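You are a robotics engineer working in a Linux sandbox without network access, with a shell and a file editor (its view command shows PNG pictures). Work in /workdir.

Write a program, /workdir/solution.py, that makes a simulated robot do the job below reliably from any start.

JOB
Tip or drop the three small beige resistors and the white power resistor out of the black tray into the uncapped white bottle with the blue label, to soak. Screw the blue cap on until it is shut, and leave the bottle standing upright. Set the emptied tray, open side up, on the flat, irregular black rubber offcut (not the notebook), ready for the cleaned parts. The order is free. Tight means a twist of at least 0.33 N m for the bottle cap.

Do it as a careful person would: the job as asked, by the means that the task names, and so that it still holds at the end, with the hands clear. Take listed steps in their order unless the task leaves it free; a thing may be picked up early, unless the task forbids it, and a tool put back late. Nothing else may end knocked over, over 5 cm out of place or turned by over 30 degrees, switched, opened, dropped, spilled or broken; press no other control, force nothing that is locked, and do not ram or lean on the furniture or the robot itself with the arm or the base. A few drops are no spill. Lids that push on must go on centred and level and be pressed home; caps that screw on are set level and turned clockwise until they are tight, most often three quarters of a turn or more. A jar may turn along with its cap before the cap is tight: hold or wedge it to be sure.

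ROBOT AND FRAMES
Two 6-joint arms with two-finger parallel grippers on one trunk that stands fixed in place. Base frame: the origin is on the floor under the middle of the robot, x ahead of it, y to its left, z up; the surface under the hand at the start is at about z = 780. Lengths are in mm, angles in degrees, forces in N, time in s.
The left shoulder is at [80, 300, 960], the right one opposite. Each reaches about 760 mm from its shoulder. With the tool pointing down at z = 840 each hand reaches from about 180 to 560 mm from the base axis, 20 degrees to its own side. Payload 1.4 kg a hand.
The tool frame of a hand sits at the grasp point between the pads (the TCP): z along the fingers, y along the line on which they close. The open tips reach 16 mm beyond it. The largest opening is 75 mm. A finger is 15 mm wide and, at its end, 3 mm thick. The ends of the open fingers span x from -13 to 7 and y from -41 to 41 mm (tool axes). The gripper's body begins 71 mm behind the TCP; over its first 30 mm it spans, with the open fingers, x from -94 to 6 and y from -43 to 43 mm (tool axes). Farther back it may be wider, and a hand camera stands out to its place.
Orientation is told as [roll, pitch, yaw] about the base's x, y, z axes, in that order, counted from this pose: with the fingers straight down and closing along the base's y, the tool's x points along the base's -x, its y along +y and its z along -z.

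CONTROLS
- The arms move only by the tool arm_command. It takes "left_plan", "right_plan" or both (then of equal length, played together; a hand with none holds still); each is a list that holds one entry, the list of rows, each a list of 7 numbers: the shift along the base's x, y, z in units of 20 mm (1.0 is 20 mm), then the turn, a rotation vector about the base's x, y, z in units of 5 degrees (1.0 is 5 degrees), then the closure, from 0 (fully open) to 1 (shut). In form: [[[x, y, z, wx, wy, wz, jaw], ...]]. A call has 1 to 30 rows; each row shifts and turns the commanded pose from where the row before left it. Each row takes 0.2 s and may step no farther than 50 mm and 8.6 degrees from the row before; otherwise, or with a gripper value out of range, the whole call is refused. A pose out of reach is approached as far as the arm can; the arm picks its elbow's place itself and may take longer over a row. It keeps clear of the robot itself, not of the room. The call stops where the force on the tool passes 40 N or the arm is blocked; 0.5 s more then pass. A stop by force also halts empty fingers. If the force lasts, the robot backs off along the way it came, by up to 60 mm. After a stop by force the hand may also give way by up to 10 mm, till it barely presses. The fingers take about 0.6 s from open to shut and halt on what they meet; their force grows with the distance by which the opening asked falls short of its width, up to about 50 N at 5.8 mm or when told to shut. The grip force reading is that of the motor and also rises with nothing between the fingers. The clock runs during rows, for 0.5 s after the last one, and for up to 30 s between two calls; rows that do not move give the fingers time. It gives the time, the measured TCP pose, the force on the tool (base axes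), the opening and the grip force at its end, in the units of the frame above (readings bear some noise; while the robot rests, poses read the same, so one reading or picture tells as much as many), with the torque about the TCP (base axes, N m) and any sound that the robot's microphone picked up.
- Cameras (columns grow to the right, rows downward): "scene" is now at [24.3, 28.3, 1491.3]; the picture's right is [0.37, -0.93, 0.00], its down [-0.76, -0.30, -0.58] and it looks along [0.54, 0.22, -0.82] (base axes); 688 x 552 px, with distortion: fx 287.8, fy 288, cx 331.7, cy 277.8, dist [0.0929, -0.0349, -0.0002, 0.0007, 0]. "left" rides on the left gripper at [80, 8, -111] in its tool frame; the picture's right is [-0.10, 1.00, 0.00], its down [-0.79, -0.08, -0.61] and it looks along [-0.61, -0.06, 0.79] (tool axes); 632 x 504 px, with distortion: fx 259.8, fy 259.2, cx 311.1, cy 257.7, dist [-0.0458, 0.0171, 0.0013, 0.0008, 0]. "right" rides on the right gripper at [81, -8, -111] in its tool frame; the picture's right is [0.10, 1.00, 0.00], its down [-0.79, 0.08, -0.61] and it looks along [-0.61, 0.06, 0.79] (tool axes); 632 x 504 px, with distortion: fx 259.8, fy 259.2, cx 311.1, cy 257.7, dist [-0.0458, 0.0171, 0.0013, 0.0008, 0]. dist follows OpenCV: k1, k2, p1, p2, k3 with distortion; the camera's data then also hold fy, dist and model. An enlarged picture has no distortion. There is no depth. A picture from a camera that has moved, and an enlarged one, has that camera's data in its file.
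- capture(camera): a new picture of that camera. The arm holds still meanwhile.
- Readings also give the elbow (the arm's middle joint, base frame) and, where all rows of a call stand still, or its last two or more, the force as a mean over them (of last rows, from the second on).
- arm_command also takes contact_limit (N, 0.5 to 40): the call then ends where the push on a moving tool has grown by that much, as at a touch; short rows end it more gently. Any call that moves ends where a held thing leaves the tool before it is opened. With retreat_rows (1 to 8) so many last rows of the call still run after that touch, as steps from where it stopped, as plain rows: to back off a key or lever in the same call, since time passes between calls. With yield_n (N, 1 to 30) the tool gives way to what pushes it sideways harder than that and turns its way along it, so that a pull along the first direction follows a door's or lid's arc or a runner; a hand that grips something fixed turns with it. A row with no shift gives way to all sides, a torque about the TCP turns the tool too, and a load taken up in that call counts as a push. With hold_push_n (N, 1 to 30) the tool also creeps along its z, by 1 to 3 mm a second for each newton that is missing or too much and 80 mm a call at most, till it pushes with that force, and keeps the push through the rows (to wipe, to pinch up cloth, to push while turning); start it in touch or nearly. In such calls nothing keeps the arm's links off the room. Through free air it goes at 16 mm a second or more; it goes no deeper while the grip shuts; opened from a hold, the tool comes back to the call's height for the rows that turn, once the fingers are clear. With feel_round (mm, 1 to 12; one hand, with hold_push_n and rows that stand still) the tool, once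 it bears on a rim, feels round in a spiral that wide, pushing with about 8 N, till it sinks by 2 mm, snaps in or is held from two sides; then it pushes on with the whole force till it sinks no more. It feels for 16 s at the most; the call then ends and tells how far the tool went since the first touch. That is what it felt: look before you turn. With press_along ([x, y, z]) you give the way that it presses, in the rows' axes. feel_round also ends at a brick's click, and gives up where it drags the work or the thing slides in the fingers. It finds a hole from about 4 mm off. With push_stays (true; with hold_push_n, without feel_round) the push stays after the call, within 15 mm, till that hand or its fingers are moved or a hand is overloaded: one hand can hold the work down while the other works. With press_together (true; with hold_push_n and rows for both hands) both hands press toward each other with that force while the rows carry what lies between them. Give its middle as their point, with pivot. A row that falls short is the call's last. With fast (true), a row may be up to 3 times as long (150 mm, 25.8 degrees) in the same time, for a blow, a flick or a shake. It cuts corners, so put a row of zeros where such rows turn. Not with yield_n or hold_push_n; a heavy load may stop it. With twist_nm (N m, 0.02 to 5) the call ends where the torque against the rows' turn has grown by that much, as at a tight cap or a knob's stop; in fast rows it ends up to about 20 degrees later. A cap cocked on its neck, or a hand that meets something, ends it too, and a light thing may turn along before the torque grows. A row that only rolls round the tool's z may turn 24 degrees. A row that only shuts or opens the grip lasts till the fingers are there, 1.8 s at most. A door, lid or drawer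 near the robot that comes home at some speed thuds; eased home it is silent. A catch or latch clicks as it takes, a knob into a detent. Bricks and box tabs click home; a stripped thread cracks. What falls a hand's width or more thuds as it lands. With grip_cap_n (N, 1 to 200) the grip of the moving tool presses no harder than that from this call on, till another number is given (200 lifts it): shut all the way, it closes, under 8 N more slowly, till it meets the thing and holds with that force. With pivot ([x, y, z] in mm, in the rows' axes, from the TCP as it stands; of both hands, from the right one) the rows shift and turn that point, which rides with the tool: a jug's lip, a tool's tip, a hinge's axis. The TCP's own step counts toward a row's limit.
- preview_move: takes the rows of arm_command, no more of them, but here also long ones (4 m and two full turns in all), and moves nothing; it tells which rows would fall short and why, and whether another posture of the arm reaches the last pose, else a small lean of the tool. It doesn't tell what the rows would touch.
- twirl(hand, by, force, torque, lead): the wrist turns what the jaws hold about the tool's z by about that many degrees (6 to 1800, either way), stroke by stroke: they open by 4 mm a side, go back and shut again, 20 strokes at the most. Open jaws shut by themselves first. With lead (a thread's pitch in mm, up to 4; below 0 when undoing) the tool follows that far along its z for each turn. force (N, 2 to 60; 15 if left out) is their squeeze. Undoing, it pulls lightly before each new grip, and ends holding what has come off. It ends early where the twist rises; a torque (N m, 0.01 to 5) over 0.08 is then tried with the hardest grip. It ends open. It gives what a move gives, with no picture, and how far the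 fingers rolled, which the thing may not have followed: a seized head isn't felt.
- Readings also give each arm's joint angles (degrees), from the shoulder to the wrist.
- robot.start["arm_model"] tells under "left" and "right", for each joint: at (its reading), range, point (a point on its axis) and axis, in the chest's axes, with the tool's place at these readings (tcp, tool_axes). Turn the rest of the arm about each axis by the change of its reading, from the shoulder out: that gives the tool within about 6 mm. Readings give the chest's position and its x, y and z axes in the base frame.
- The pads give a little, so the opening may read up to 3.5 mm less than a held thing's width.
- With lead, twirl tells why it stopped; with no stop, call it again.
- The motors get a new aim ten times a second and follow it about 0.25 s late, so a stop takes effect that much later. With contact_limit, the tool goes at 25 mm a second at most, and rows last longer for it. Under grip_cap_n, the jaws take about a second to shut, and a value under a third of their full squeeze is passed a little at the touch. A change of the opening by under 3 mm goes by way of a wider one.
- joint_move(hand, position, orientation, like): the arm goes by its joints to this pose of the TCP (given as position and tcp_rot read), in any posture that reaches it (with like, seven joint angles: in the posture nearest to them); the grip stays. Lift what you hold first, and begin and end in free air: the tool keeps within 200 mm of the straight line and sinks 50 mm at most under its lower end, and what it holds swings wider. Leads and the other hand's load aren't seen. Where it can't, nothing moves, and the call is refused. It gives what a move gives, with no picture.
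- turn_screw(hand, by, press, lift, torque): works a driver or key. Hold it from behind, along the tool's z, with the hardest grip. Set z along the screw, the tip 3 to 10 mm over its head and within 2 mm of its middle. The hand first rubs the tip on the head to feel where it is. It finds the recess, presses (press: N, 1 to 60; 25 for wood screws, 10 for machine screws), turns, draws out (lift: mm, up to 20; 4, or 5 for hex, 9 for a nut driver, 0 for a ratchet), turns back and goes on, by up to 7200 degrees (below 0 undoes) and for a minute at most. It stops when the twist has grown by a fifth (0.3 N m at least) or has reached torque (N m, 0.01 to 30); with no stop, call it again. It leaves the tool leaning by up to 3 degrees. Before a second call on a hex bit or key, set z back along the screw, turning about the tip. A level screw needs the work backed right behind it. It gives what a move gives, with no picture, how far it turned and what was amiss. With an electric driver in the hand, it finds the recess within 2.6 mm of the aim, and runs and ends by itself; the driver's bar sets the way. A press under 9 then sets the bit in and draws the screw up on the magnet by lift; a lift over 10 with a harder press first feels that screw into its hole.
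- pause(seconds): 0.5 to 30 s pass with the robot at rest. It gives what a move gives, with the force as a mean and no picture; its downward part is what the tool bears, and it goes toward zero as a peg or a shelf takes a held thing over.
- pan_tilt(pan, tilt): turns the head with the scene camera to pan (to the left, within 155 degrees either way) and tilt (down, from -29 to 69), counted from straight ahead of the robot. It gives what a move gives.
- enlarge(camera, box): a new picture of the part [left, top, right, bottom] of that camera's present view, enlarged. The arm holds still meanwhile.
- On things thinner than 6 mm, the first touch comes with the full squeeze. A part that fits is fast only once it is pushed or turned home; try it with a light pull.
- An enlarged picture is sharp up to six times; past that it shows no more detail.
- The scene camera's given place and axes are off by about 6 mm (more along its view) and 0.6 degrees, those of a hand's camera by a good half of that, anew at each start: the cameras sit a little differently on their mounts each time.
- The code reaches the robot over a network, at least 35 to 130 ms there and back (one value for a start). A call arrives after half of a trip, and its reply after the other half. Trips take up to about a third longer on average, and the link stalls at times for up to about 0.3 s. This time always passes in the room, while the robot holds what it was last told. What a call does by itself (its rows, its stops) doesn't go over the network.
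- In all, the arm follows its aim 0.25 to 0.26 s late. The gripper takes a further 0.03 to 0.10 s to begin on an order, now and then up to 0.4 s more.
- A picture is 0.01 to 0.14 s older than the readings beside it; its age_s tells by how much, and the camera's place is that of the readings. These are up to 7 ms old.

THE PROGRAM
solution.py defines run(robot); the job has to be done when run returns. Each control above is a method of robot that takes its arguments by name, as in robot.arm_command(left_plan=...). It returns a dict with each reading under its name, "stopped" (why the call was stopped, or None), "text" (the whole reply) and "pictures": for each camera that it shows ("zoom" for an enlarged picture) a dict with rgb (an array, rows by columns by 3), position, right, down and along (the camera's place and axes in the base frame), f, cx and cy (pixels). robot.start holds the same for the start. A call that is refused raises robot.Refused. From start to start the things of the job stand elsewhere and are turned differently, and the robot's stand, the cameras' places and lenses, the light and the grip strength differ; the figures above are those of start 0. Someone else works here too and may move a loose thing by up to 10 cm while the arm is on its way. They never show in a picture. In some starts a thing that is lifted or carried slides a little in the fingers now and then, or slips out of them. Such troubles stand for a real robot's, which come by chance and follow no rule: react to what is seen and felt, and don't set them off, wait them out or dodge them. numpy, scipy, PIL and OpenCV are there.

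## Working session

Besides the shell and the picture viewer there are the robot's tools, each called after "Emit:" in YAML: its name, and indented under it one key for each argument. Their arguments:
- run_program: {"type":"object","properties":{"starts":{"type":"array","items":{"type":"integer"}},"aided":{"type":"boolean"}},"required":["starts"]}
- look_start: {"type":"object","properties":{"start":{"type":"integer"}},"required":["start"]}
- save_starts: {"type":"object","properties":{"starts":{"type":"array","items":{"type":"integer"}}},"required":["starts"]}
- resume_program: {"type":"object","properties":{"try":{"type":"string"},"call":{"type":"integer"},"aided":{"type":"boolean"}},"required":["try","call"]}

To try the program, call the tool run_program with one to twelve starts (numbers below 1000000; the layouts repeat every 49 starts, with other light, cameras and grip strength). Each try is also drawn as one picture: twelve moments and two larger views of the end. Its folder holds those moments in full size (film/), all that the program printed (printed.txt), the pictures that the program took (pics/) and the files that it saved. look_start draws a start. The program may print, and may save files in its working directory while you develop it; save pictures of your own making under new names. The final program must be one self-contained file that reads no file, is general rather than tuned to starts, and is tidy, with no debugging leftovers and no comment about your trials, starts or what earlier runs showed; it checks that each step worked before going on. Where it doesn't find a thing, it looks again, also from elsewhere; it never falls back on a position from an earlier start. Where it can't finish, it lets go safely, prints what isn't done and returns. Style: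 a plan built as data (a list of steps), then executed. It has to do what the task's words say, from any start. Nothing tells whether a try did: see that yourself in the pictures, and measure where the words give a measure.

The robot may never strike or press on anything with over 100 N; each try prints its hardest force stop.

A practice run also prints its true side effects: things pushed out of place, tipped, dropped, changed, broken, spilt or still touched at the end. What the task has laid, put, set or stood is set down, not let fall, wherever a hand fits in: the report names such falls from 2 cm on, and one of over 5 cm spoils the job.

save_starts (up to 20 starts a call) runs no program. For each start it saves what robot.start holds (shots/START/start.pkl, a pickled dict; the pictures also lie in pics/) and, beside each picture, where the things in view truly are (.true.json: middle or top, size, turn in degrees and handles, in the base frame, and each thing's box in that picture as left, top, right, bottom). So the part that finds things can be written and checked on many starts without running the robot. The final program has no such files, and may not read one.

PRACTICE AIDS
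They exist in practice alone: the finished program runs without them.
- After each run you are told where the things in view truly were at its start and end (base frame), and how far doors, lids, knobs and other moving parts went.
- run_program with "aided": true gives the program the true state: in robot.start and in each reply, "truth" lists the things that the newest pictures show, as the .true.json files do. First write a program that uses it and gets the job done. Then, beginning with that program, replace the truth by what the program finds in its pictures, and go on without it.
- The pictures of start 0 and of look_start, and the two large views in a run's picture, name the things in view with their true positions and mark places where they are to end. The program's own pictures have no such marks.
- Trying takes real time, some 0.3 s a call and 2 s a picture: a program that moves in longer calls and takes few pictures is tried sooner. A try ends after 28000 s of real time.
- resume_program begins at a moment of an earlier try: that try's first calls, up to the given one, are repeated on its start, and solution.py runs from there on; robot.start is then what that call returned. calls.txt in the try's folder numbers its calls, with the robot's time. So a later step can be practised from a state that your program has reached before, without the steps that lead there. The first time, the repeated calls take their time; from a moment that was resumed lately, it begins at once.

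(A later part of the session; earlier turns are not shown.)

View /workdir/v/a.png

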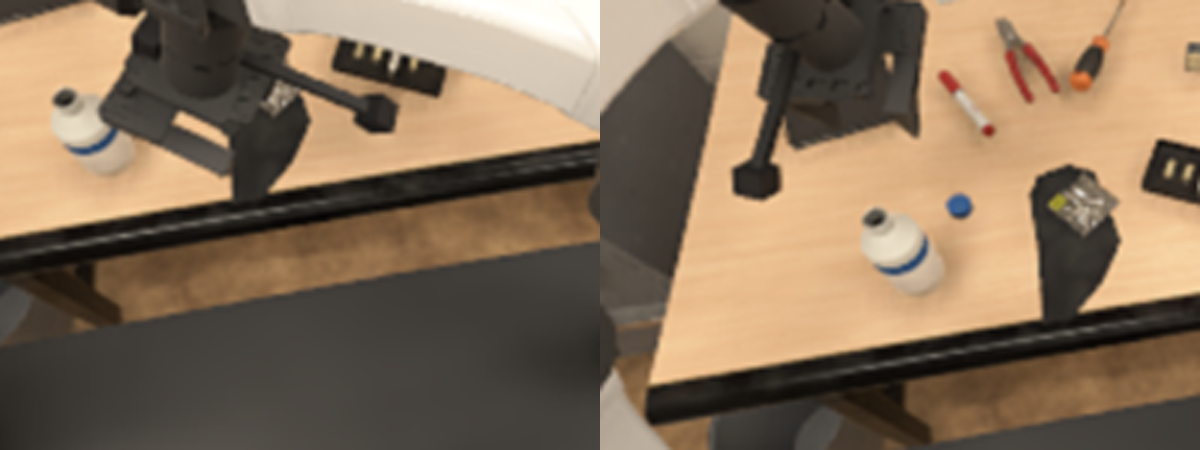

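```bash
cd /workdir && ls && wc -l src/*.py && cat src/10_geometry.py src/20_bench.py
```

```text
__pycache__
b.sh
fixes.pkl
kin0.py
lg.py
lq.py
lv.py
mont.py
old
pics
runs
shots
solution.py
src
start0
t1.py
t2.py
t3.py
t4.py
t5.py
t6.py
t7.py
t8.py
tr.py
v
  219 src/10_geometry.py
  241 src/20_bench.py
  176 src/30_shapes.py
   64 src/35_finding.py
  224 src/40_arm.py
  219 src/50_cell.py
   97 src/60_resistors.py
   35 src/dev.py
   39 src/x5.py
   10 src/x6.py
   13 src/x7.py
   74 src/x8.py
 1411 total
import copy
from collections import namedtuple

import cv2
import numpy as np
from scipy.optimize import least_squares
from scipy.spatial.transform import Rotation

BENCH_Z = 780.0
UP = np.array([0.0, 0.0, 1.0])
SIDE = {"left": 1.0, "right": -1.0}


class Failed(Exception):
    """A step did not work; the message tells what was seen or felt."""


# ---------------------------------------------------------------- geometry

def unit(v):
    v = np.asarray(v, float)
    return v / np.maximum(np.linalg.norm(v, axis=-1, keepdims=True), 1e-9)


def turn(rotvec):
    return Rotation.from_rotvec(np.asarray(rotvec, float), degrees=True).as_matrix()


def about(axis, degrees):
    return turn(np.multiply.outer(degrees, np.eye(3)[axis]))


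def turn_between(a, b):
    return Rotation.from_matrix(b @ np.swapaxes(a, -1, -2)).as_rotvec(degrees=True)


def bearing(v):
    return float(np.degrees(np.arctan2(v[1], v[0])))


def toward(degrees):
    return about(2, degrees)[..., 0]


def wrap(degrees, period=360.0):
    return (degrees + period / 2) % period - period / 2


def angle_between(a, b):
    return float(np.degrees(np.arccos(np.clip(unit(a) @ unit(b), -1, 1))))


def apart(a, b):
    """Distance along the bench."""
    return np.linalg.norm(np.asarray(a)[..., :2] - np.asarray(b)[..., :2], axis=-1)


class Pose:
    """A place p and axes R (as columns); poses chain with @."""

    def __init__(self, p, R=None):
        self.p = np.array(p, float)
        self.R = np.eye(3) if R is None else R

    def __matmul__(self, other):
        return Pose(self.p + self.R @ other.p, self.R @ other.R)

    def inverse(self):
        return Pose(-self.p @ self.R, self.R.T)

    def at(self, points):
        return self.p + np.asarray(points, float) @ self.R.T

    def local(self, points):
        return (np.asarray(points, float) - self.p) @ self.R

    def moved(self, shift, rotvec=(0, 0, 0)):
        return Pose(self.p + shift, turn(rotvec) @ self.R)

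    def raised(self, height):
        return Pose(self.p + height * UP, self.R)

    def way_to(self, other):
        return np.r_[other.p - self.p, turn_between(self.R, other.R)]

    def part_way(self, other, share):
        way = share * self.way_to(other)
        return self.moved(way[:3], way[3:])

    @property
    def yaw(self):
        return bearing(self.R[:, 0])


TOOL_DOWN = np.diag([-1.0, 1.0, -1.0])


def tool(heading, lean=0.0):
    """Tool axes with the jaws closing across the heading and the fingers raised toward it by lean."""
    return about(2, heading) @ about(1, -lean) @ TOOL_DOWN


# ---------------------------------------------------------------- arm kinematics

JOINT_RANGE = np.array([[-148, 173], [-88, 118], [22, 175], [-88, 88], [2, 178], [-118, 118]], float)
UPPER_ARM, FOREARM, WRIST_LINK = 264.0, np.array([245.0, 0.0, 60.0]), 74.0
WRIST_TO_TCP = np.array([44.0, 0.0, 166.3])
Links = namedtuple("Links", "shoulder elbow pitch wrist p R")


def arm_base(hand):
    return np.array([60.0, 300.0 * SIDE[hand], 960.0])


def links_at(hand, q):
    """Places of the joints and the pose of the tool for one or many sets of six joint angles."""
    q, side = np.asarray(q, float), SIDE[hand]
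    swing = about(2, -side * q[..., 0])
    shoulder = arm_base(hand) + 20.0 * swing[..., 0]
    upper = swing @ about(1, q[..., 1])
    elbow = shoulder + UPPER_ARM * upper[..., 2]
    fore = upper @ about(1, q[..., 2] - 90)
    pitch = elbow + fore @ FOREARM
    link = fore @ about(1, q[..., 3])
    wrist = pitch + WRIST_LINK * link[..., 0]
    R = link @ about(2, side * (q[..., 4] - 90)) @ about(1, 90) @ about(2, -side * q[..., 5])
    return Links(shoulder, elbow, pitch, wrist, wrist + R @ WRIST_TO_TCP, R)


def pose_at(hand, q):
    return Pose(*links_at(hand, q)[-2:])


def joints_for(hand, pose):
    """Joint angles for a pose of the tool; beyond the arm's length the elbow comes out straight."""
    R, side, fore = pose.R, SIDE[hand], np.linalg.norm(FOREARM)
    wrist = pose.at(-WRIST_TO_TCP) - arm_base(hand)
    swing = np.arctan2(wrist[1], wrist[0])
    out = np.array([np.cos(swing), np.sin(swing), 0.0])
    yaw = np.arcsin(np.clip(R[:, 2] @ [-out[1], out[0], 0.0], -1, 1))
    dip = np.arctan2(-R[2, 2], R[:, 2] @ out)
    far, high = wrist @ out - 20.0 - WRIST_LINK * np.cos(dip), wrist[2] + WRIST_LINK * np.sin(dip)
    bend = np.arccos(np.clip((far ** 2 + high ** 2 - UPPER_ARM ** 2 - fore ** 2) / (2 * UPPER_ARM * fore), -1, 1))
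    lift = np.arctan2(far, high) - np.arctan2(fore * np.sin(bend), UPPER_ARM + fore * np.cos(bend))
    elbow = bend + np.arctan2(FOREARM[2], FOREARM[0])
    under = -np.sin(dip) * out - np.cos(dip) * UP
    roll = np.arctan2(under @ R[:, 1], under @ R[:, 0])
    return np.degrees([-side * swing, lift, elbow, dip - lift - elbow + np.pi / 2, np.pi / 2 + side * yaw, side * roll])


def joint_slack(q):
    return float(min((q - JOINT_RANGE[:, 0]).min(), (JOINT_RANGE[:, 1] - q).min()))


class ArmErrors:
    """How an arm's true pose differs from its reading, learnt from poses measured with its camera."""

    # Joint zeros, shift and tilt of the base, shift and tilt of the tool, sag of three joints.
    SPREAD = np.array([1, 1, 1, 4, 4, 4] + [15] * 3 + [0.6] * 2 + [3] * 3 + [0.4] * 2 + [0.3] * 3)
    USUAL = np.array([0] * 16 + [0.3] * 3)

    def __init__(self, hand):
        self.hand = hand
        self.values = self.USUAL.copy()
        self.samples = []
        self.rest = np.zeros(6)

    def joint_errors(self, q, values):
        links = links_at(self.hand, q)
        elbow, pitch, wrist = (apart(at, arm_base(self.hand)) for at in links[1:4])
        levers = np.stack([wrist / 400, (wrist - elbow) / 250, (wrist - pitch) / WRIST_LINK], -1)
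        errors = np.zeros_like(q) + values[:6]
        errors[..., 1:4] += values[16:] * levers
        return errors

    @staticmethod
    def ends(values):
        middle, tilt = np.array([450.0, 0.0, BENCH_Z]), turn([*values[9:11], 0])
        return Pose(middle - tilt @ middle + values[6:9], tilt), Pose(values[11:14], turn([*values[14:16], 0]))

    def modelled(self, q, values):
        links = links_at(self.hand, q + self.joint_errors(q, values))
        base, tip = self.ends(values)
        return base.at(links.p + links.R @ tip.p), base.R @ links.R @ tip.R

    def local_rest(self, q):
        """What the model left unexplained at the latest sample; it fades with the change of posture."""
        if not self.samples:
            return self.rest
        return self.rest * np.exp(-np.sum(((q - self.samples[-1][0]) / [40, 40, 60, 60, 40, 150]) ** 2))

    def true(self, reading):
        q = joints_for(self.hand, reading)
        rest = self.local_rest(q)
        return Pose(*self.modelled(q, self.values)).moved(rest[:3], rest[3:])

    def joints(self, pose, rounds=2):
        """The joint readings at which the tool truly has this pose."""
        base, tip = self.ends(self.values)
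        rest, errors = np.zeros(6), self.values[:6]
        for left in range(rounds, -1, -1):
            q = joints_for(self.hand, base.inverse() @ pose.moved(-rest[:3], -rest[3:]) @ tip.inverse()) - errors
            if left:
                rest, errors = self.local_rest(q), self.joint_errors(q, self.values)
        return q

    def learn(self, reading, pose):
        self.samples = self.samples[-39:] + [(joints_for(self.hand, reading), pose.p, pose.R)]
        q, p, R = (np.array(column) for column in zip(*self.samples))

        def misfit(u):
            place, axes = self.modelled(q, self.USUAL + u * self.SPREAD)
            return np.r_[(place - p).ravel() / 1.2, turn_between(R, axes).ravel() / 0.3, u]

        fit = least_squares(misfit, (self.values - self.USUAL) / self.SPREAD, max_nfev=4)
        self.values = self.USUAL + fit.x * self.SPREAD
        self.rest = Pose(*self.modelled(q[-1], self.values)).way_to(pose)


# ---------------------------------------------------------------- pictures

def blur(image, sigma):
    return cv2.GaussianBlur(image.astype(np.float32), (0, 0), sigma)


def disc(radius):
    return cv2.getStructuringElement(cv2.MORPH_ELLIPSE, (2 * radius + 1,) * 2)


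def morph(mask, how, radius):
    return cv2.morphologyEx(mask.astype(np.uint8), how, disc(radius)).astype(bool)


def blobs(mask, least, most=np.inf):
    """The [row, column] cells of each connected part whose area is within the limits."""
    count, labels, stats, _ = cv2.connectedComponentsWithStats(mask.astype(np.uint8))
    return [np.argwhere(labels == k) for k in range(1, count) if least <= stats[k, cv2.CC_STAT_AREA] <= most]


def hull_mask(shape, points):
    """The filled convex hull of [column, row] points."""
    mask = np.zeros(shape[:2], np.uint8)
    cv2.fillConvexPoly(mask, cv2.convexHull(np.rint(np.clip(points, -9999, 9999)).astype(np.int32)), 1)
    return mask.astype(bool)


def pick(image, pixels):
    pixels = np.asarray(pixels, np.float32)
    return cv2.remap(image, pixels[..., 0], pixels[..., 1], cv2.INTER_LINEAR)


def level_grid(low, shape, z, step=1.0):
    x, y = np.meshgrid(low[0] + step * np.arange(shape[0]), low[1] + step * np.arange(shape[1]), indexing="ij")
    return np.stack([x, y, np.full(x.shape, float(z))], -1)


class View:
    """A picture with its camera. `covered` marks where the camera's own fingers may hide things."""

    def __init__(self, picture):
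        self.rgb = np.ascontiguousarray(picture["rgb"])
        axes = np.array([picture["right"], picture["down"], picture["along"]], float).T
        self.pose = Pose(picture["position"], Rotation.from_matrix(axes).as_matrix())
        self.focal = np.array([picture["f"], picture.get("fy", picture["f"])], float)
        self.centre = np.array([picture["cx"], picture["cy"]], float)
        self.dist = np.array(picture.get("dist", np.zeros(5)), float)
        self.size = np.array(self.rgb.shape[1::-1])
        self.covered = np.zeros(self.rgb.shape[:2], np.uint8)

    def placed(self, pose):
        other = copy.copy(self)
        other.pose = pose
        return other

    def project(self, points):
        c = self.pose.local(points)
        depth = np.maximum(c[..., 2], 1.0)
        x, y = c[..., 0] / depth, c[..., 1] / depth
        k1, k2, p1, p2, k3 = self.dist
        r2 = np.minimum(x * x + y * y, 2.6)
        gain = 1 + r2 * (k1 + r2 * (k2 + r2 * k3))
        bent = np.stack([x * gain + 2 * p1 * x * y + p2 * (r2 + 2 * x * x),
                         y * gain + p1 * (r2 + 2 * y * y) + 2 * p2 * x * y], -1)
        return bent * self.focal + self.centre

    def rays(self, pixels):
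        pixels = np.asarray(pixels, float)
        flat = ((pixels - self.centre) / self.focal).reshape(-1, 1, 2)
        xy = cv2.undistortPoints(flat, np.eye(3), self.dist).reshape(pixels.shape)
        return unit(np.concatenate([xy, np.ones_like(xy[..., :1])], -1) @ self.pose.R.T)

    def on_level(self, pixels, z):
        rays = self.rays(pixels)
        return self.pose.p + rays * ((z - self.pose.p[2]) / np.minimum(rays[..., 2:], -0.02))

    def sees(self, points):
        points = np.asarray(points, float)
        pixels = self.project(points)
        inside = (self.pose.local(points)[..., 2] > 20) & ((pixels >= 2) & (pixels <= self.size - 3)).all(-1)
        at = np.clip(pixels, 0, self.size - 1).astype(int)
        return inside & (self.covered[at[..., 1], at[..., 0]] == 0)

    def sample(self, points, image=None):
        return pick(self.rgb if image is None else image, self.project(points))

    def pixels_per_mm(self, point):
        return self.focal[0] / max(self.pose.local(point)[2], 20.0)


# ---------------------------------------------------------------- the bench as a map

def wood_colour(rgb, valid):
    colours = rgb[valid].astype(np.float32)[::7]
    likely = colours[(colours[:, 0] > 120) & (colours[:, 0] > 1.12 * colours[:, 2])]
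    return np.median(likely, 0) if len(likely) > 50 else np.float32([235, 195, 160])


def wood_mask(rgb, valid):
    off = np.log((blur(rgb, 1.0) + 4) / (wood_colour(rgb, valid) + 4))
    return valid & (off[..., 1] > -0.45) & (abs(np.diff(off, axis=-1)) < [0.13, 0.11]).all(-1)


def grain_of(rgb, wood, smooth):
    """The wood's grain at even contrast, and where it is known."""
    known = morph(wood, cv2.MORPH_ERODE, 3).astype(np.float32)

    def mean(image, sigma):
        return blur(image, sigma) / (blur(known, sigma) + 1e-4)

    tone = np.log(rgb[..., 1:].sum(-1, dtype=np.float32) + 8) * known
    detail = (mean(tone, smooth) - mean(tone, 4.0)) * known
    detail = (detail - mean(detail, 4.0)) * known
    return np.clip(detail / (mean(abs(detail), 12.0) + 1e-3), -3, 3) * known, known


def slide_jacobian(view, points):
    """How the spots seen at these bench points slide when the camera shifts and turns."""
    rays = points - view.pose.p
    motion = np.concatenate([np.broadcast_to(np.eye(3), (len(rays), 3, 3)),
                             np.radians(np.cross(np.eye(3), rays[:, None])).transpose(0, 2, 1)], 2)
    return motion[:, :2] - (rays[:, :2] / rays[:, 2:])[..., None] * motion[:, 2:]


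class Bench:
    """The bench from above, a cell per mm. Its grain tells where a hand's camera truly is."""

    LOW, SHAPE = np.array([0, -850]), (950, 1550)

    def __init__(self, views):
        self.wood = np.zeros(self.SHAPE, bool)
        self.dark = np.zeros(self.SHAPE, bool)
        total, count = np.zeros((2, *self.SHAPE), np.float32)
        for view in views:
            corners = view.on_level(view.size * [[0, 0], [1, 0], [0, 1], [1, 1]], BENCH_Z)
            first, last = self.cells(corners.min(0)), self.cells(corners.max(0))
            if (last - first).min() < 20:
                continue
            part = np.s_[first[0]:last[0], first[1]:last[1]]
            grid = level_grid(self.LOW + first, last - first, BENCH_Z)
            rgb, valid = view.sample(grid), view.sees(grid)
            wood = wood_mask(rgb, valid)
            grain, known = grain_of(rgb, wood, 1.0)
            self.wood[part][valid] = wood[valid]
            self.dark[part][valid] = (rgb.max(-1) < 0.42 * wood_colour(rgb, valid).max())[valid]
            total[part] += grain
            count[part] += known
        self.grain, self.known = total / np.maximum(count, 1), np.minimum(count, 1)
        bare = blobs(morph(self.wood, cv2.MORPH_OPEN, 4), 20000)
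        if not bare:
            raise Failed("no bench top is in view")
        self.top = hull_mask(self.SHAPE, max(bare, key=len)[:, ::-1])
        self.near_top = morph(self.top, cv2.MORPH_DILATE, 15)

    def cells(self, points):
        return np.clip(np.rint(np.asarray(points)[..., :2] - self.LOW), 0, np.array(self.SHAPE) - 1).astype(int)

    def read(self, layer, points):
        at = self.cells(points)
        return layer[at[..., 0], at[..., 1]]

    def patch(self, points):
        """The cells within the convex hull of these points."""
        return hull_mask(self.SHAPE, (np.asarray(points)[:, :2] - self.LOW)[:, ::-1])

    def window(self, layer, low, shape):
        at = np.asarray(low[:2]) - self.LOW
        return cv2.warpAffine(layer, np.float32([[1, 0, -at[1]], [0, 1, -at[0]]]), (shape[1], shape[0]))

    @staticmethod
    def grain_in(view, grid):
        rays = grid - view.pose.p
        far = np.linalg.norm(rays, axis=-1)
        valid = view.sees(grid) & (far < 520) & (-rays[..., 2] > 0.33 * far)
        rgb = view.sample(grid, cv2.GaussianBlur(view.rgb, (0, 0), 0.6))
        return grain_of(rgb, wood_mask(rgb, valid), 0.8)

    def rough_fix(self, view, grid, reach):
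        """Seeks patches of grain in the map and takes the camera pose that most of them agree on."""
        half = 24
        grain, known = self.grain_in(view, grid)
        mapped = self.window(self.grain, grid[0, 0] - reach, np.array(grid.shape[:2]) + 2 * reach)
        spots, scores = [], []
        for i in range(half, grid.shape[0] - half, 30):
            for j in range(half, grid.shape[1] - half, 30):
                patch = np.s_[i - half:i + half, j - half:j + half]
                if known[patch].mean() > 0.5:
                    around = mapped[i - half:i + half + 2 * reach, j - half:j + half + 2 * reach]
                    score = cv2.matchTemplate(around, grain[patch], cv2.TM_CCORR) / max((grain[patch] ** 2).sum(), 500)
                    if score.max() > 0.25:
                        spots.append(grid[i, j])
                        scores.append(score)
        if len(spots) < 6:
            return None
        peaks = np.array([np.unravel_index(score.argmax(), score.shape) for score in scores]) - reach
        slides = slide_jacobian(view, np.array(spots))
        draws = np.random.default_rng(0).integers(len(spots), size=(1500, 4))
        a, b = slides[draws].reshape(-1, 8, 6), peaks[draws].reshape(-1, 8, 1)
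        prior = np.diag(np.repeat([8.0, 2.0], 3) ** -2)
        guesses = np.linalg.solve(a.transpose(0, 2, 1) @ a + prior, a.transpose(0, 2, 1) @ b)[..., 0]
        at = np.clip(np.rint(np.einsum("nij,gj->gni", slides, guesses)).astype(int) + reach, 0, 2 * reach)
        lenient = np.array([cv2.dilate(score, disc(1)) for score in scores]).clip(0) ** 2
        best = guesses[lenient[np.arange(len(spots)), at[..., 0], at[..., 1]].sum(1).argmax()]
        return view.placed(view.pose.moved(best[:3], best[3:]))

    def fine_fix(self, view, grid):
        """Lays all the grain in view onto the map; gives the view so placed and how well it matches."""
        mapped, has = (self.window(layer, grid[0, 0], grid.shape) for layer in (self.grain, self.known))
        layers = np.dstack([mapped, *np.gradient(mapped), has])
        for _ in range(4):
            grain, known = self.grain_in(view, grid)
            at = 2 * np.argwhere((known * has)[::2, ::2] > 0)
            if len(at) < 2000:
                return view, 0.0
            at = at[::len(at) // 15000 + 1]
            seen, slides = grain[at[:, 0], at[:, 1]], slide_jacobian(view, grid[at[:, 0], at[:, 1]])
            change = np.zeros(6)
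            for _ in range(8):
                got = pick(layers, (at + slides @ change)[None, :, ::-1])[0]
                slope = np.einsum("ni,nij->nj", got[:, 1:3], slides) * (got[:, 3:] > 0.99)
                change += 1.4 * np.linalg.solve(slope.T @ slope + np.eye(6), slope.T @ (seen - got[:, 0]))
            view = view.placed(view.pose.moved(change[:3], change[3:]))
            if abs(slides @ change).max() < 1.0:
                break
        return view, float(seen @ got[:, 0] / (np.linalg.norm(seen) * np.linalg.norm(got[:, 0]) + 1e-6))

    def fix(self, view, reach, swings):
        """The view at its true pose, or None where its grain isn't found in the map."""
        ahead = view.pose.R @ unit([0, -0.35, 1])
        middle = view.pose.p + ahead * min(300, (BENCH_Z - view.pose.p[2]) / min(ahead[2], -0.1))
        grid = level_grid(np.rint(middle) - 230, (460, 460), BENCH_Z)
        for swing in swings:
            rough = self.rough_fix(view.placed(view.pose.moved(0, swing)), grid, reach)
            if rough is not None:
                fine, match = self.fine_fix(rough, grid)
                note("   match", round(match, 2), swing)
                if match > 0.4:
                    return fine
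        return None
```

```bash
cd /workdir && cat src/30_shapes.py src/35_finding.py
```

```text
# ---------------------------------------------------------------- shapes and their outlines

Edges = namedtuple("Edges", "points tangents inward colour")
Fit = namedtuple("Fit", "pose support")
DARK, BRIGHT, BLUE, ANY = (-0.58, -0.58, -0.58), (0.58, 0.58, 0.58), (-1.0, 0.0, 0.8), (0.0, 0.0, 0.0)


def ring(radius, z, count=72):
    return toward(np.arange(count) * 360 / count) * radius + z * UP


def rounded_box(half_x, half_y, z, corner):
    arc = ring(corner, z, 12) @ about(2, 15).T
    return arc + np.sign(arc) * [half_x - 0.966 * corner, half_y - 0.966 * corner, 0]


def flatten(points, corners, eye):
    """The points as an eye that looks at a solid sees them, in mm at the solid's distance."""
    sight = corners.mean(0) - eye
    right = unit(np.cross(sight, [0.3, 0.2, 0.9]))
    rays = points - eye
    rays = rays * (sight @ sight) / (rays @ sight)[:, None]
    return (rays @ np.array([right, np.cross(unit(sight), right)]).T).astype(np.float32)


def silhouette(corners, eye, spacing, colour):
    """Evenly spaced samples of the outline of a convex solid."""
    loop = corners[cv2.convexHull(flatten(corners, corners, eye), returnPoints=False)[:, 0]]
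    sides, flat = np.roll(loop, -1, 0) - loop, flatten(loop, corners, eye)
    lengths = np.linalg.norm(np.roll(flat, -1, 0) - flat, axis=1)
    at = np.interp(np.arange(0.01, lengths.sum() - 0.01, spacing), np.r_[0, np.cumsum(lengths)], np.arange(len(loop) + 1))
    side = at.astype(int)
    points = loop[side] + sides[side] * (at - side)[:, None]
    return Edges(points, unit(sides[side]), unit(corners.mean(0) - points), np.tile(colour, (len(at), 1)))


def circle_edges(radius, z, count, colour, inward=None):
    points = ring(radius, z, count)
    outward = unit(points * [1, 1, 0])
    inward = -outward if inward is None else np.tile(inward, (count, 1))
    return Edges(points, np.cross(UP, outward), inward, np.tile(colour, (count, 1)))


def within(points, corners, eye, margin=0.0):
    """Which points lie inside the outline of a convex solid, as the eye sees them."""
    hull = cv2.convexHull(flatten(corners, corners, eye))
    return np.array([cv2.pointPolygonTest(hull, at, True) > -margin for at in flatten(points, corners, eye).tolist()])


def only(edges, chosen):
    return Edges(*(column[chosen] for column in edges))


def joined(parts):
    return Edges(*(np.vstack(columns) for columns in zip(*parts)))


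class Solid:
    """A convex thing; its origin is the middle of its foot unless told otherwise."""

    def __init__(self, name, corners, spacing, colour, is_round=False):
        self.name, self.corners, self.spacing, self.colour = name, np.vstack(corners), spacing, colour
        self.is_round = is_round

    def edges(self, eye):
        return silhouette(self.corners, eye, self.spacing, self.colour)


class Resistor(Solid):
    """A square ceramic body along x with a flat tab at each end; the origin is its middle."""

    def __init__(self, name, body, side, length):
        self.body, self.side, self.length = body, side, length
        ends = [rounded_box(side / 2 - inset, side / 2 - inset, sign * (body / 2 - 0.7 + inset), 0.8 - inset)
                for sign in (-1, 1) for inset in (0.1, 0.6)]
        super().__init__(name, [end[:, [2, 0, 1]] for end in ends], 0.8, ANY)

    def edges(self, eye):
        edges = super().edges(eye)
        on_end = abs(edges.points[:, 0]) > self.body / 2 - 0.7
        return only(edges, ~(on_end & (abs(edges.points[:, 1:]).min(1) < 2.0)))


class Bottle:
    name, is_round = "bottle", True
    RADIUS, HEIGHT, NECK, MOUTH, BAND = 30.9, 145.0, 12.55, 11.2, (72.6, 90.35)
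    PROFILE = [(27.25, 0.0), (30.6, 3.0), (30.6, 100.6), (30.15, 104.8), (28.7, 107.9), (NECK, 128.6)]

    def __init__(self, capped=False):
        self.capped = capped
        self.body = np.vstack([ring(radius, z) for radius, z in self.PROFILE])
        self.neck = np.vstack([ring(self.NECK, z) for z in (self.PROFILE[-1][1], self.HEIGHT)])
        self.corners = np.vstack([self.body, self.neck])

    def edges(self, eye):
        body, neck = silhouette(self.body, eye, 2.5, ANY), silhouette(self.neck, eye, 1.2, ANY)
        parts = [only(body, ~within(body.points, self.neck, eye, 4.0 if self.capped else 1.0))]
        for z, inward in zip(self.BAND, (UP, -UP)):
            band = circle_edges(self.RADIUS, z, 90, BLUE, inward)
            facing = (unit(eye - band.points) * unit(band.points * [1, 1, 0])).sum(1)
            parts.append(only(band, facing > 0.15))
        if not self.capped:
            parts.append(only(neck, ~within(neck.points, self.body, eye, 0.5)))
            if eye[2] > self.HEIGHT + 40:
                parts.append(circle_edges(self.MOUTH, self.HEIGHT, 60, DARK))
        return joined(parts)

    def gap(self, points):
        """How far points (in the bottle's frame) are from its surface, counting a cap on its neck."""
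        radii, heights = np.array(self.PROFILE + [(CAP_RADIUS, 131.0), (CAP_RADIUS, self.HEIGHT + 3)]).T
        z = np.linspace(0, heights[-1], 38)
        out = np.linalg.norm(points[..., :2], axis=-1, keepdims=True) - np.interp(z, heights, radii)
        return np.hypot(out.clip(0), points[..., 2:] - z).min(-1)


CAP_RADIUS, CAP_HEIGHT = 15.5, 15.0
TRAY_HALF, TRAY_HEIGHT, TRAY_FLOOR, TRAY_WALL = np.array([75.0, 41.0]), 16.0, 4.0, 3.0
BOTTLE, CAPPED_BOTTLE = Bottle(), Bottle(capped=True)
CAP = Solid("cap", [ring(CAP_RADIUS, 0), ring(CAP_RADIUS, CAP_HEIGHT)], 1.0, BLUE, is_round=True)
TRAY = Solid("tray", [rounded_box(*(TRAY_HALF - inset), z, 5.65 - inset)
                      for inset, z in [(1.25, 0.0), (0.0, 2.25), (0.0, 15.0), (1.0, TRAY_HEIGHT)]], 2.5, DARK)
SMALL_RESISTOR = Resistor("small resistor", 22.0, 9.0, 34.0)
POWER_RESISTOR = Resistor("power resistor", 48.0, 10.0, 64.0)


def find_edges(view, image, edges, pose, reach):
    """Seeks each sample's edge across the outline; gives normals, found pixels and their strength."""
    pixels, ahead, inside = (view.project(pose.at(edges.points + 0.2 * way)) for way in (0, edges.tangents, edges.inward))
    along = unit(ahead - pixels)
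    normals = along[:, ::-1] * [1, -1]
    normals *= np.where((normals * (inside - pixels)).sum(1, keepdims=True) < 0, -1, 1)
    span = max(reach * view.pixels_per_mm(pose.p), 2.5)
    steps = 0.5 * np.arange(-int(2 * span) - 2, int(2 * span) + 3)
    across = pixels[:, None] + steps[:, None] * normals[:, None]
    profile = np.mean([pick(image, across + aside * along[:, None]) for aside in (-2, 0, 2)], 0)
    rise, steps = profile[:, 4:] - profile[:, :-4], steps[2:-2]
    contrast = np.where(edges.colour.any(1)[:, None], np.einsum("nsc,nc->ns", rise, edges.colour),
                        np.linalg.norm(rise, axis=-1)).clip(0)
    peak = np.pad((contrast[:, 1:-1] >= contrast[:, 2:]) & (contrast[:, 1:-1] > contrast[:, :-2]), ((0, 0), (1, 1)))
    best = (peak * np.sqrt(contrast) * np.exp(-0.5 * (steps / span) ** 2)).argmax(1).clip(1, len(steps) - 2)
    before, at, after = (contrast[np.arange(len(best)), best + k] for k in (-1, 0, 1))
    offset = steps[best] + 0.25 * np.clip((after - before) / np.maximum(2 * at - before - after, 1e-3), -2, 2)
    return normals, pixels + normals * offset[:, None], at * peak[np.arange(len(best)), best]


def fit_outline(view, shape, guess, spread, reach, frame=None):
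    """Shifts and turns a shape, by about `spread` in the axes of `frame`, till its outline lies on the picture's edges."""
    image, frame = blur(view.rgb, 0.8), np.eye(3) if frame is None else frame
    spread, state, support = np.array(spread, float), np.zeros(6), 0.0
    scale = view.pixels_per_mm(guess.p)

    def posed(u):
        return guess.moved(frame @ (u * spread)[:3], frame @ (u * spread)[3:])

    for span in np.geomspace(reach, 1.0, 6):
        pose = posed(state)
        whole = shape.edges(pose.local(view.pose.p))
        edges = only(whole, view.sees(pose.at(whole.points)))
        if len(edges.points) < max(12, 0.2 * len(whole.points)):
            return Fit(pose, 0.0)
        normals, found, strength = find_edges(view, image, edges, pose, span)
        trust = np.clip((strength - 4) / 20, 0, 1)

        def miss(u):
            return ((view.project(posed(u).at(edges.points)) - found) * normals).sum(1)

        for tolerance in np.maximum(np.array([0.8, 0.4, 0.2]) * span * scale, 0.7):
            off = miss(state)
            slope = np.array([miss(state + 0.01 * step) - off for step in np.eye(6)]).T / 0.01
            weighted = slope.T * trust / (1 + (off / tolerance) ** 2) ** 2 / (4 + tolerance ** 2)
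            state = state - np.linalg.solve(weighted @ slope + np.eye(6), weighted @ off + state)
        support = float(np.mean((strength > 7) & (abs(miss(state)) < max(1.0, 0.45 * scale))))
    fit_outline.last = edges, normals, found, strength, miss(state)  #DEV
    return Fit(posed(state), support)


# ---------------------------------------------------------------- where things may be in a picture

def blue_spots(view, height):
    """Middles of the blue spots of a cap's or a label's size, taken to be this high over the bench."""
    wood = wood_colour(view.rgb, view.covered == 0)
    red, green, blue = np.moveaxis(blur(view.rgb, 0.5) * [235, 200, 165] / wood, -1, 0)
    spots = []
    for cells in blobs((blue > 1.1 * red + 6) & (blue > green) & (view.covered == 0), 6):
        spot = view.on_level(cells.mean(0)[::-1], BENCH_Z + height)
        if 60 < len(cells) / view.pixels_per_mm(spot) ** 2 < 3000:
            spots.append(spot - height * UP)
    return spots


def cap_guesses(view):
    return [Pose(spot) for spot in blue_spots(view, CAP_HEIGHT / 2)]


def bottle_guesses(view):
    return [Pose(spot + 0.85 * Bottle.RADIUS * toward(bearing(spot - view.pose.p)))
            for spot in blue_spots(view, np.mean(Bottle.BAND))]


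def tray_guesses(view):
    """The places where a dark frame of the tray's size lies in lighter surroundings."""
    step, half = 3.0, 34
    grid = level_grid(Bench.LOW, np.array(Bench.SHAPE) // 3, BENCH_Z + TRAY_HEIGHT / 2, step)
    rgb, valid = view.sample(grid), view.sees(grid)
    dark = np.where(valid, rgb.max(-1) < 0.42 * wood_colour(rgb, valid).max(), 0.5).astype(np.float32)
    yaws, scores = np.arange(0, 180, 6), []
    for yaw in yaws:
        around = level_grid([-half * step] * 2, [2 * half + 1] * 2, 0, step) @ about(2, yaw)
        out = (abs(around[..., :2]) - TRAY_HALF).max(-1)
        rim, beyond = (out > -10) & (out < 0), (out > 5) & (out < 15)
        scores.append(cv2.filter2D(dark, -1, rim / rim.sum() - beyond / beyond.sum()))
    best = np.max(scores, 0)
    peaks = blobs((best == cv2.dilate(best, disc(10))) & (best > 0.5), 1)
    cells = sorted((tuple(peak[0]) for peak in peaks), key=lambda cell: -best[cell])
    return [Pose(grid[cell] - TRAY_HEIGHT / 2 * UP, about(2, yaws[np.argmax([score[cell] for score in scores])]))
            for cell in cells[:4]]


def resistors_in(view, tray):
    """The kinds and poses of the resistors that lie in the tray."""
    inner = TRAY_HALF - TRAY_WALL - 1
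    grid = tray.at(level_grid(-inner, (4 * inner).astype(int), TRAY_FLOOR + 8, 0.5))
    grey, valid = blur(view.sample(grid).max(-1), 1.0), view.sees(grid)
    light = morph(valid & (grey > 0.45 * wood_colour(view.rgb, view.covered == 0).max()), cv2.MORPH_CLOSE, 3)
    found = []
    for cells in blobs(morph(light, cv2.MORPH_OPEN, 5), 300):
        points = grid[cells[:, 0], cells[:, 1]]
        axis = np.linalg.svd(points - points.mean(0), full_matrices=False)[2][0]
        kind = POWER_RESISTOR if np.ptp(points @ axis) > 40 else SMALL_RESISTOR
        guess = Pose(points.mean(0) + (kind.side / 2 - 8) * UP, about(2, bearing(axis)))
        fit = fit_outline(view, kind, guess, [4, 4, 0.1, 0.1, 0.1, 8], 4)
        note("   resistor", kind.name, fit)
        if fit.support > 0.5:
            found.append((kind, fit.pose))
    return found


GUESSES = {"tray": tray_guesses, "bottle": bottle_guesses, "cap": cap_guesses}
```

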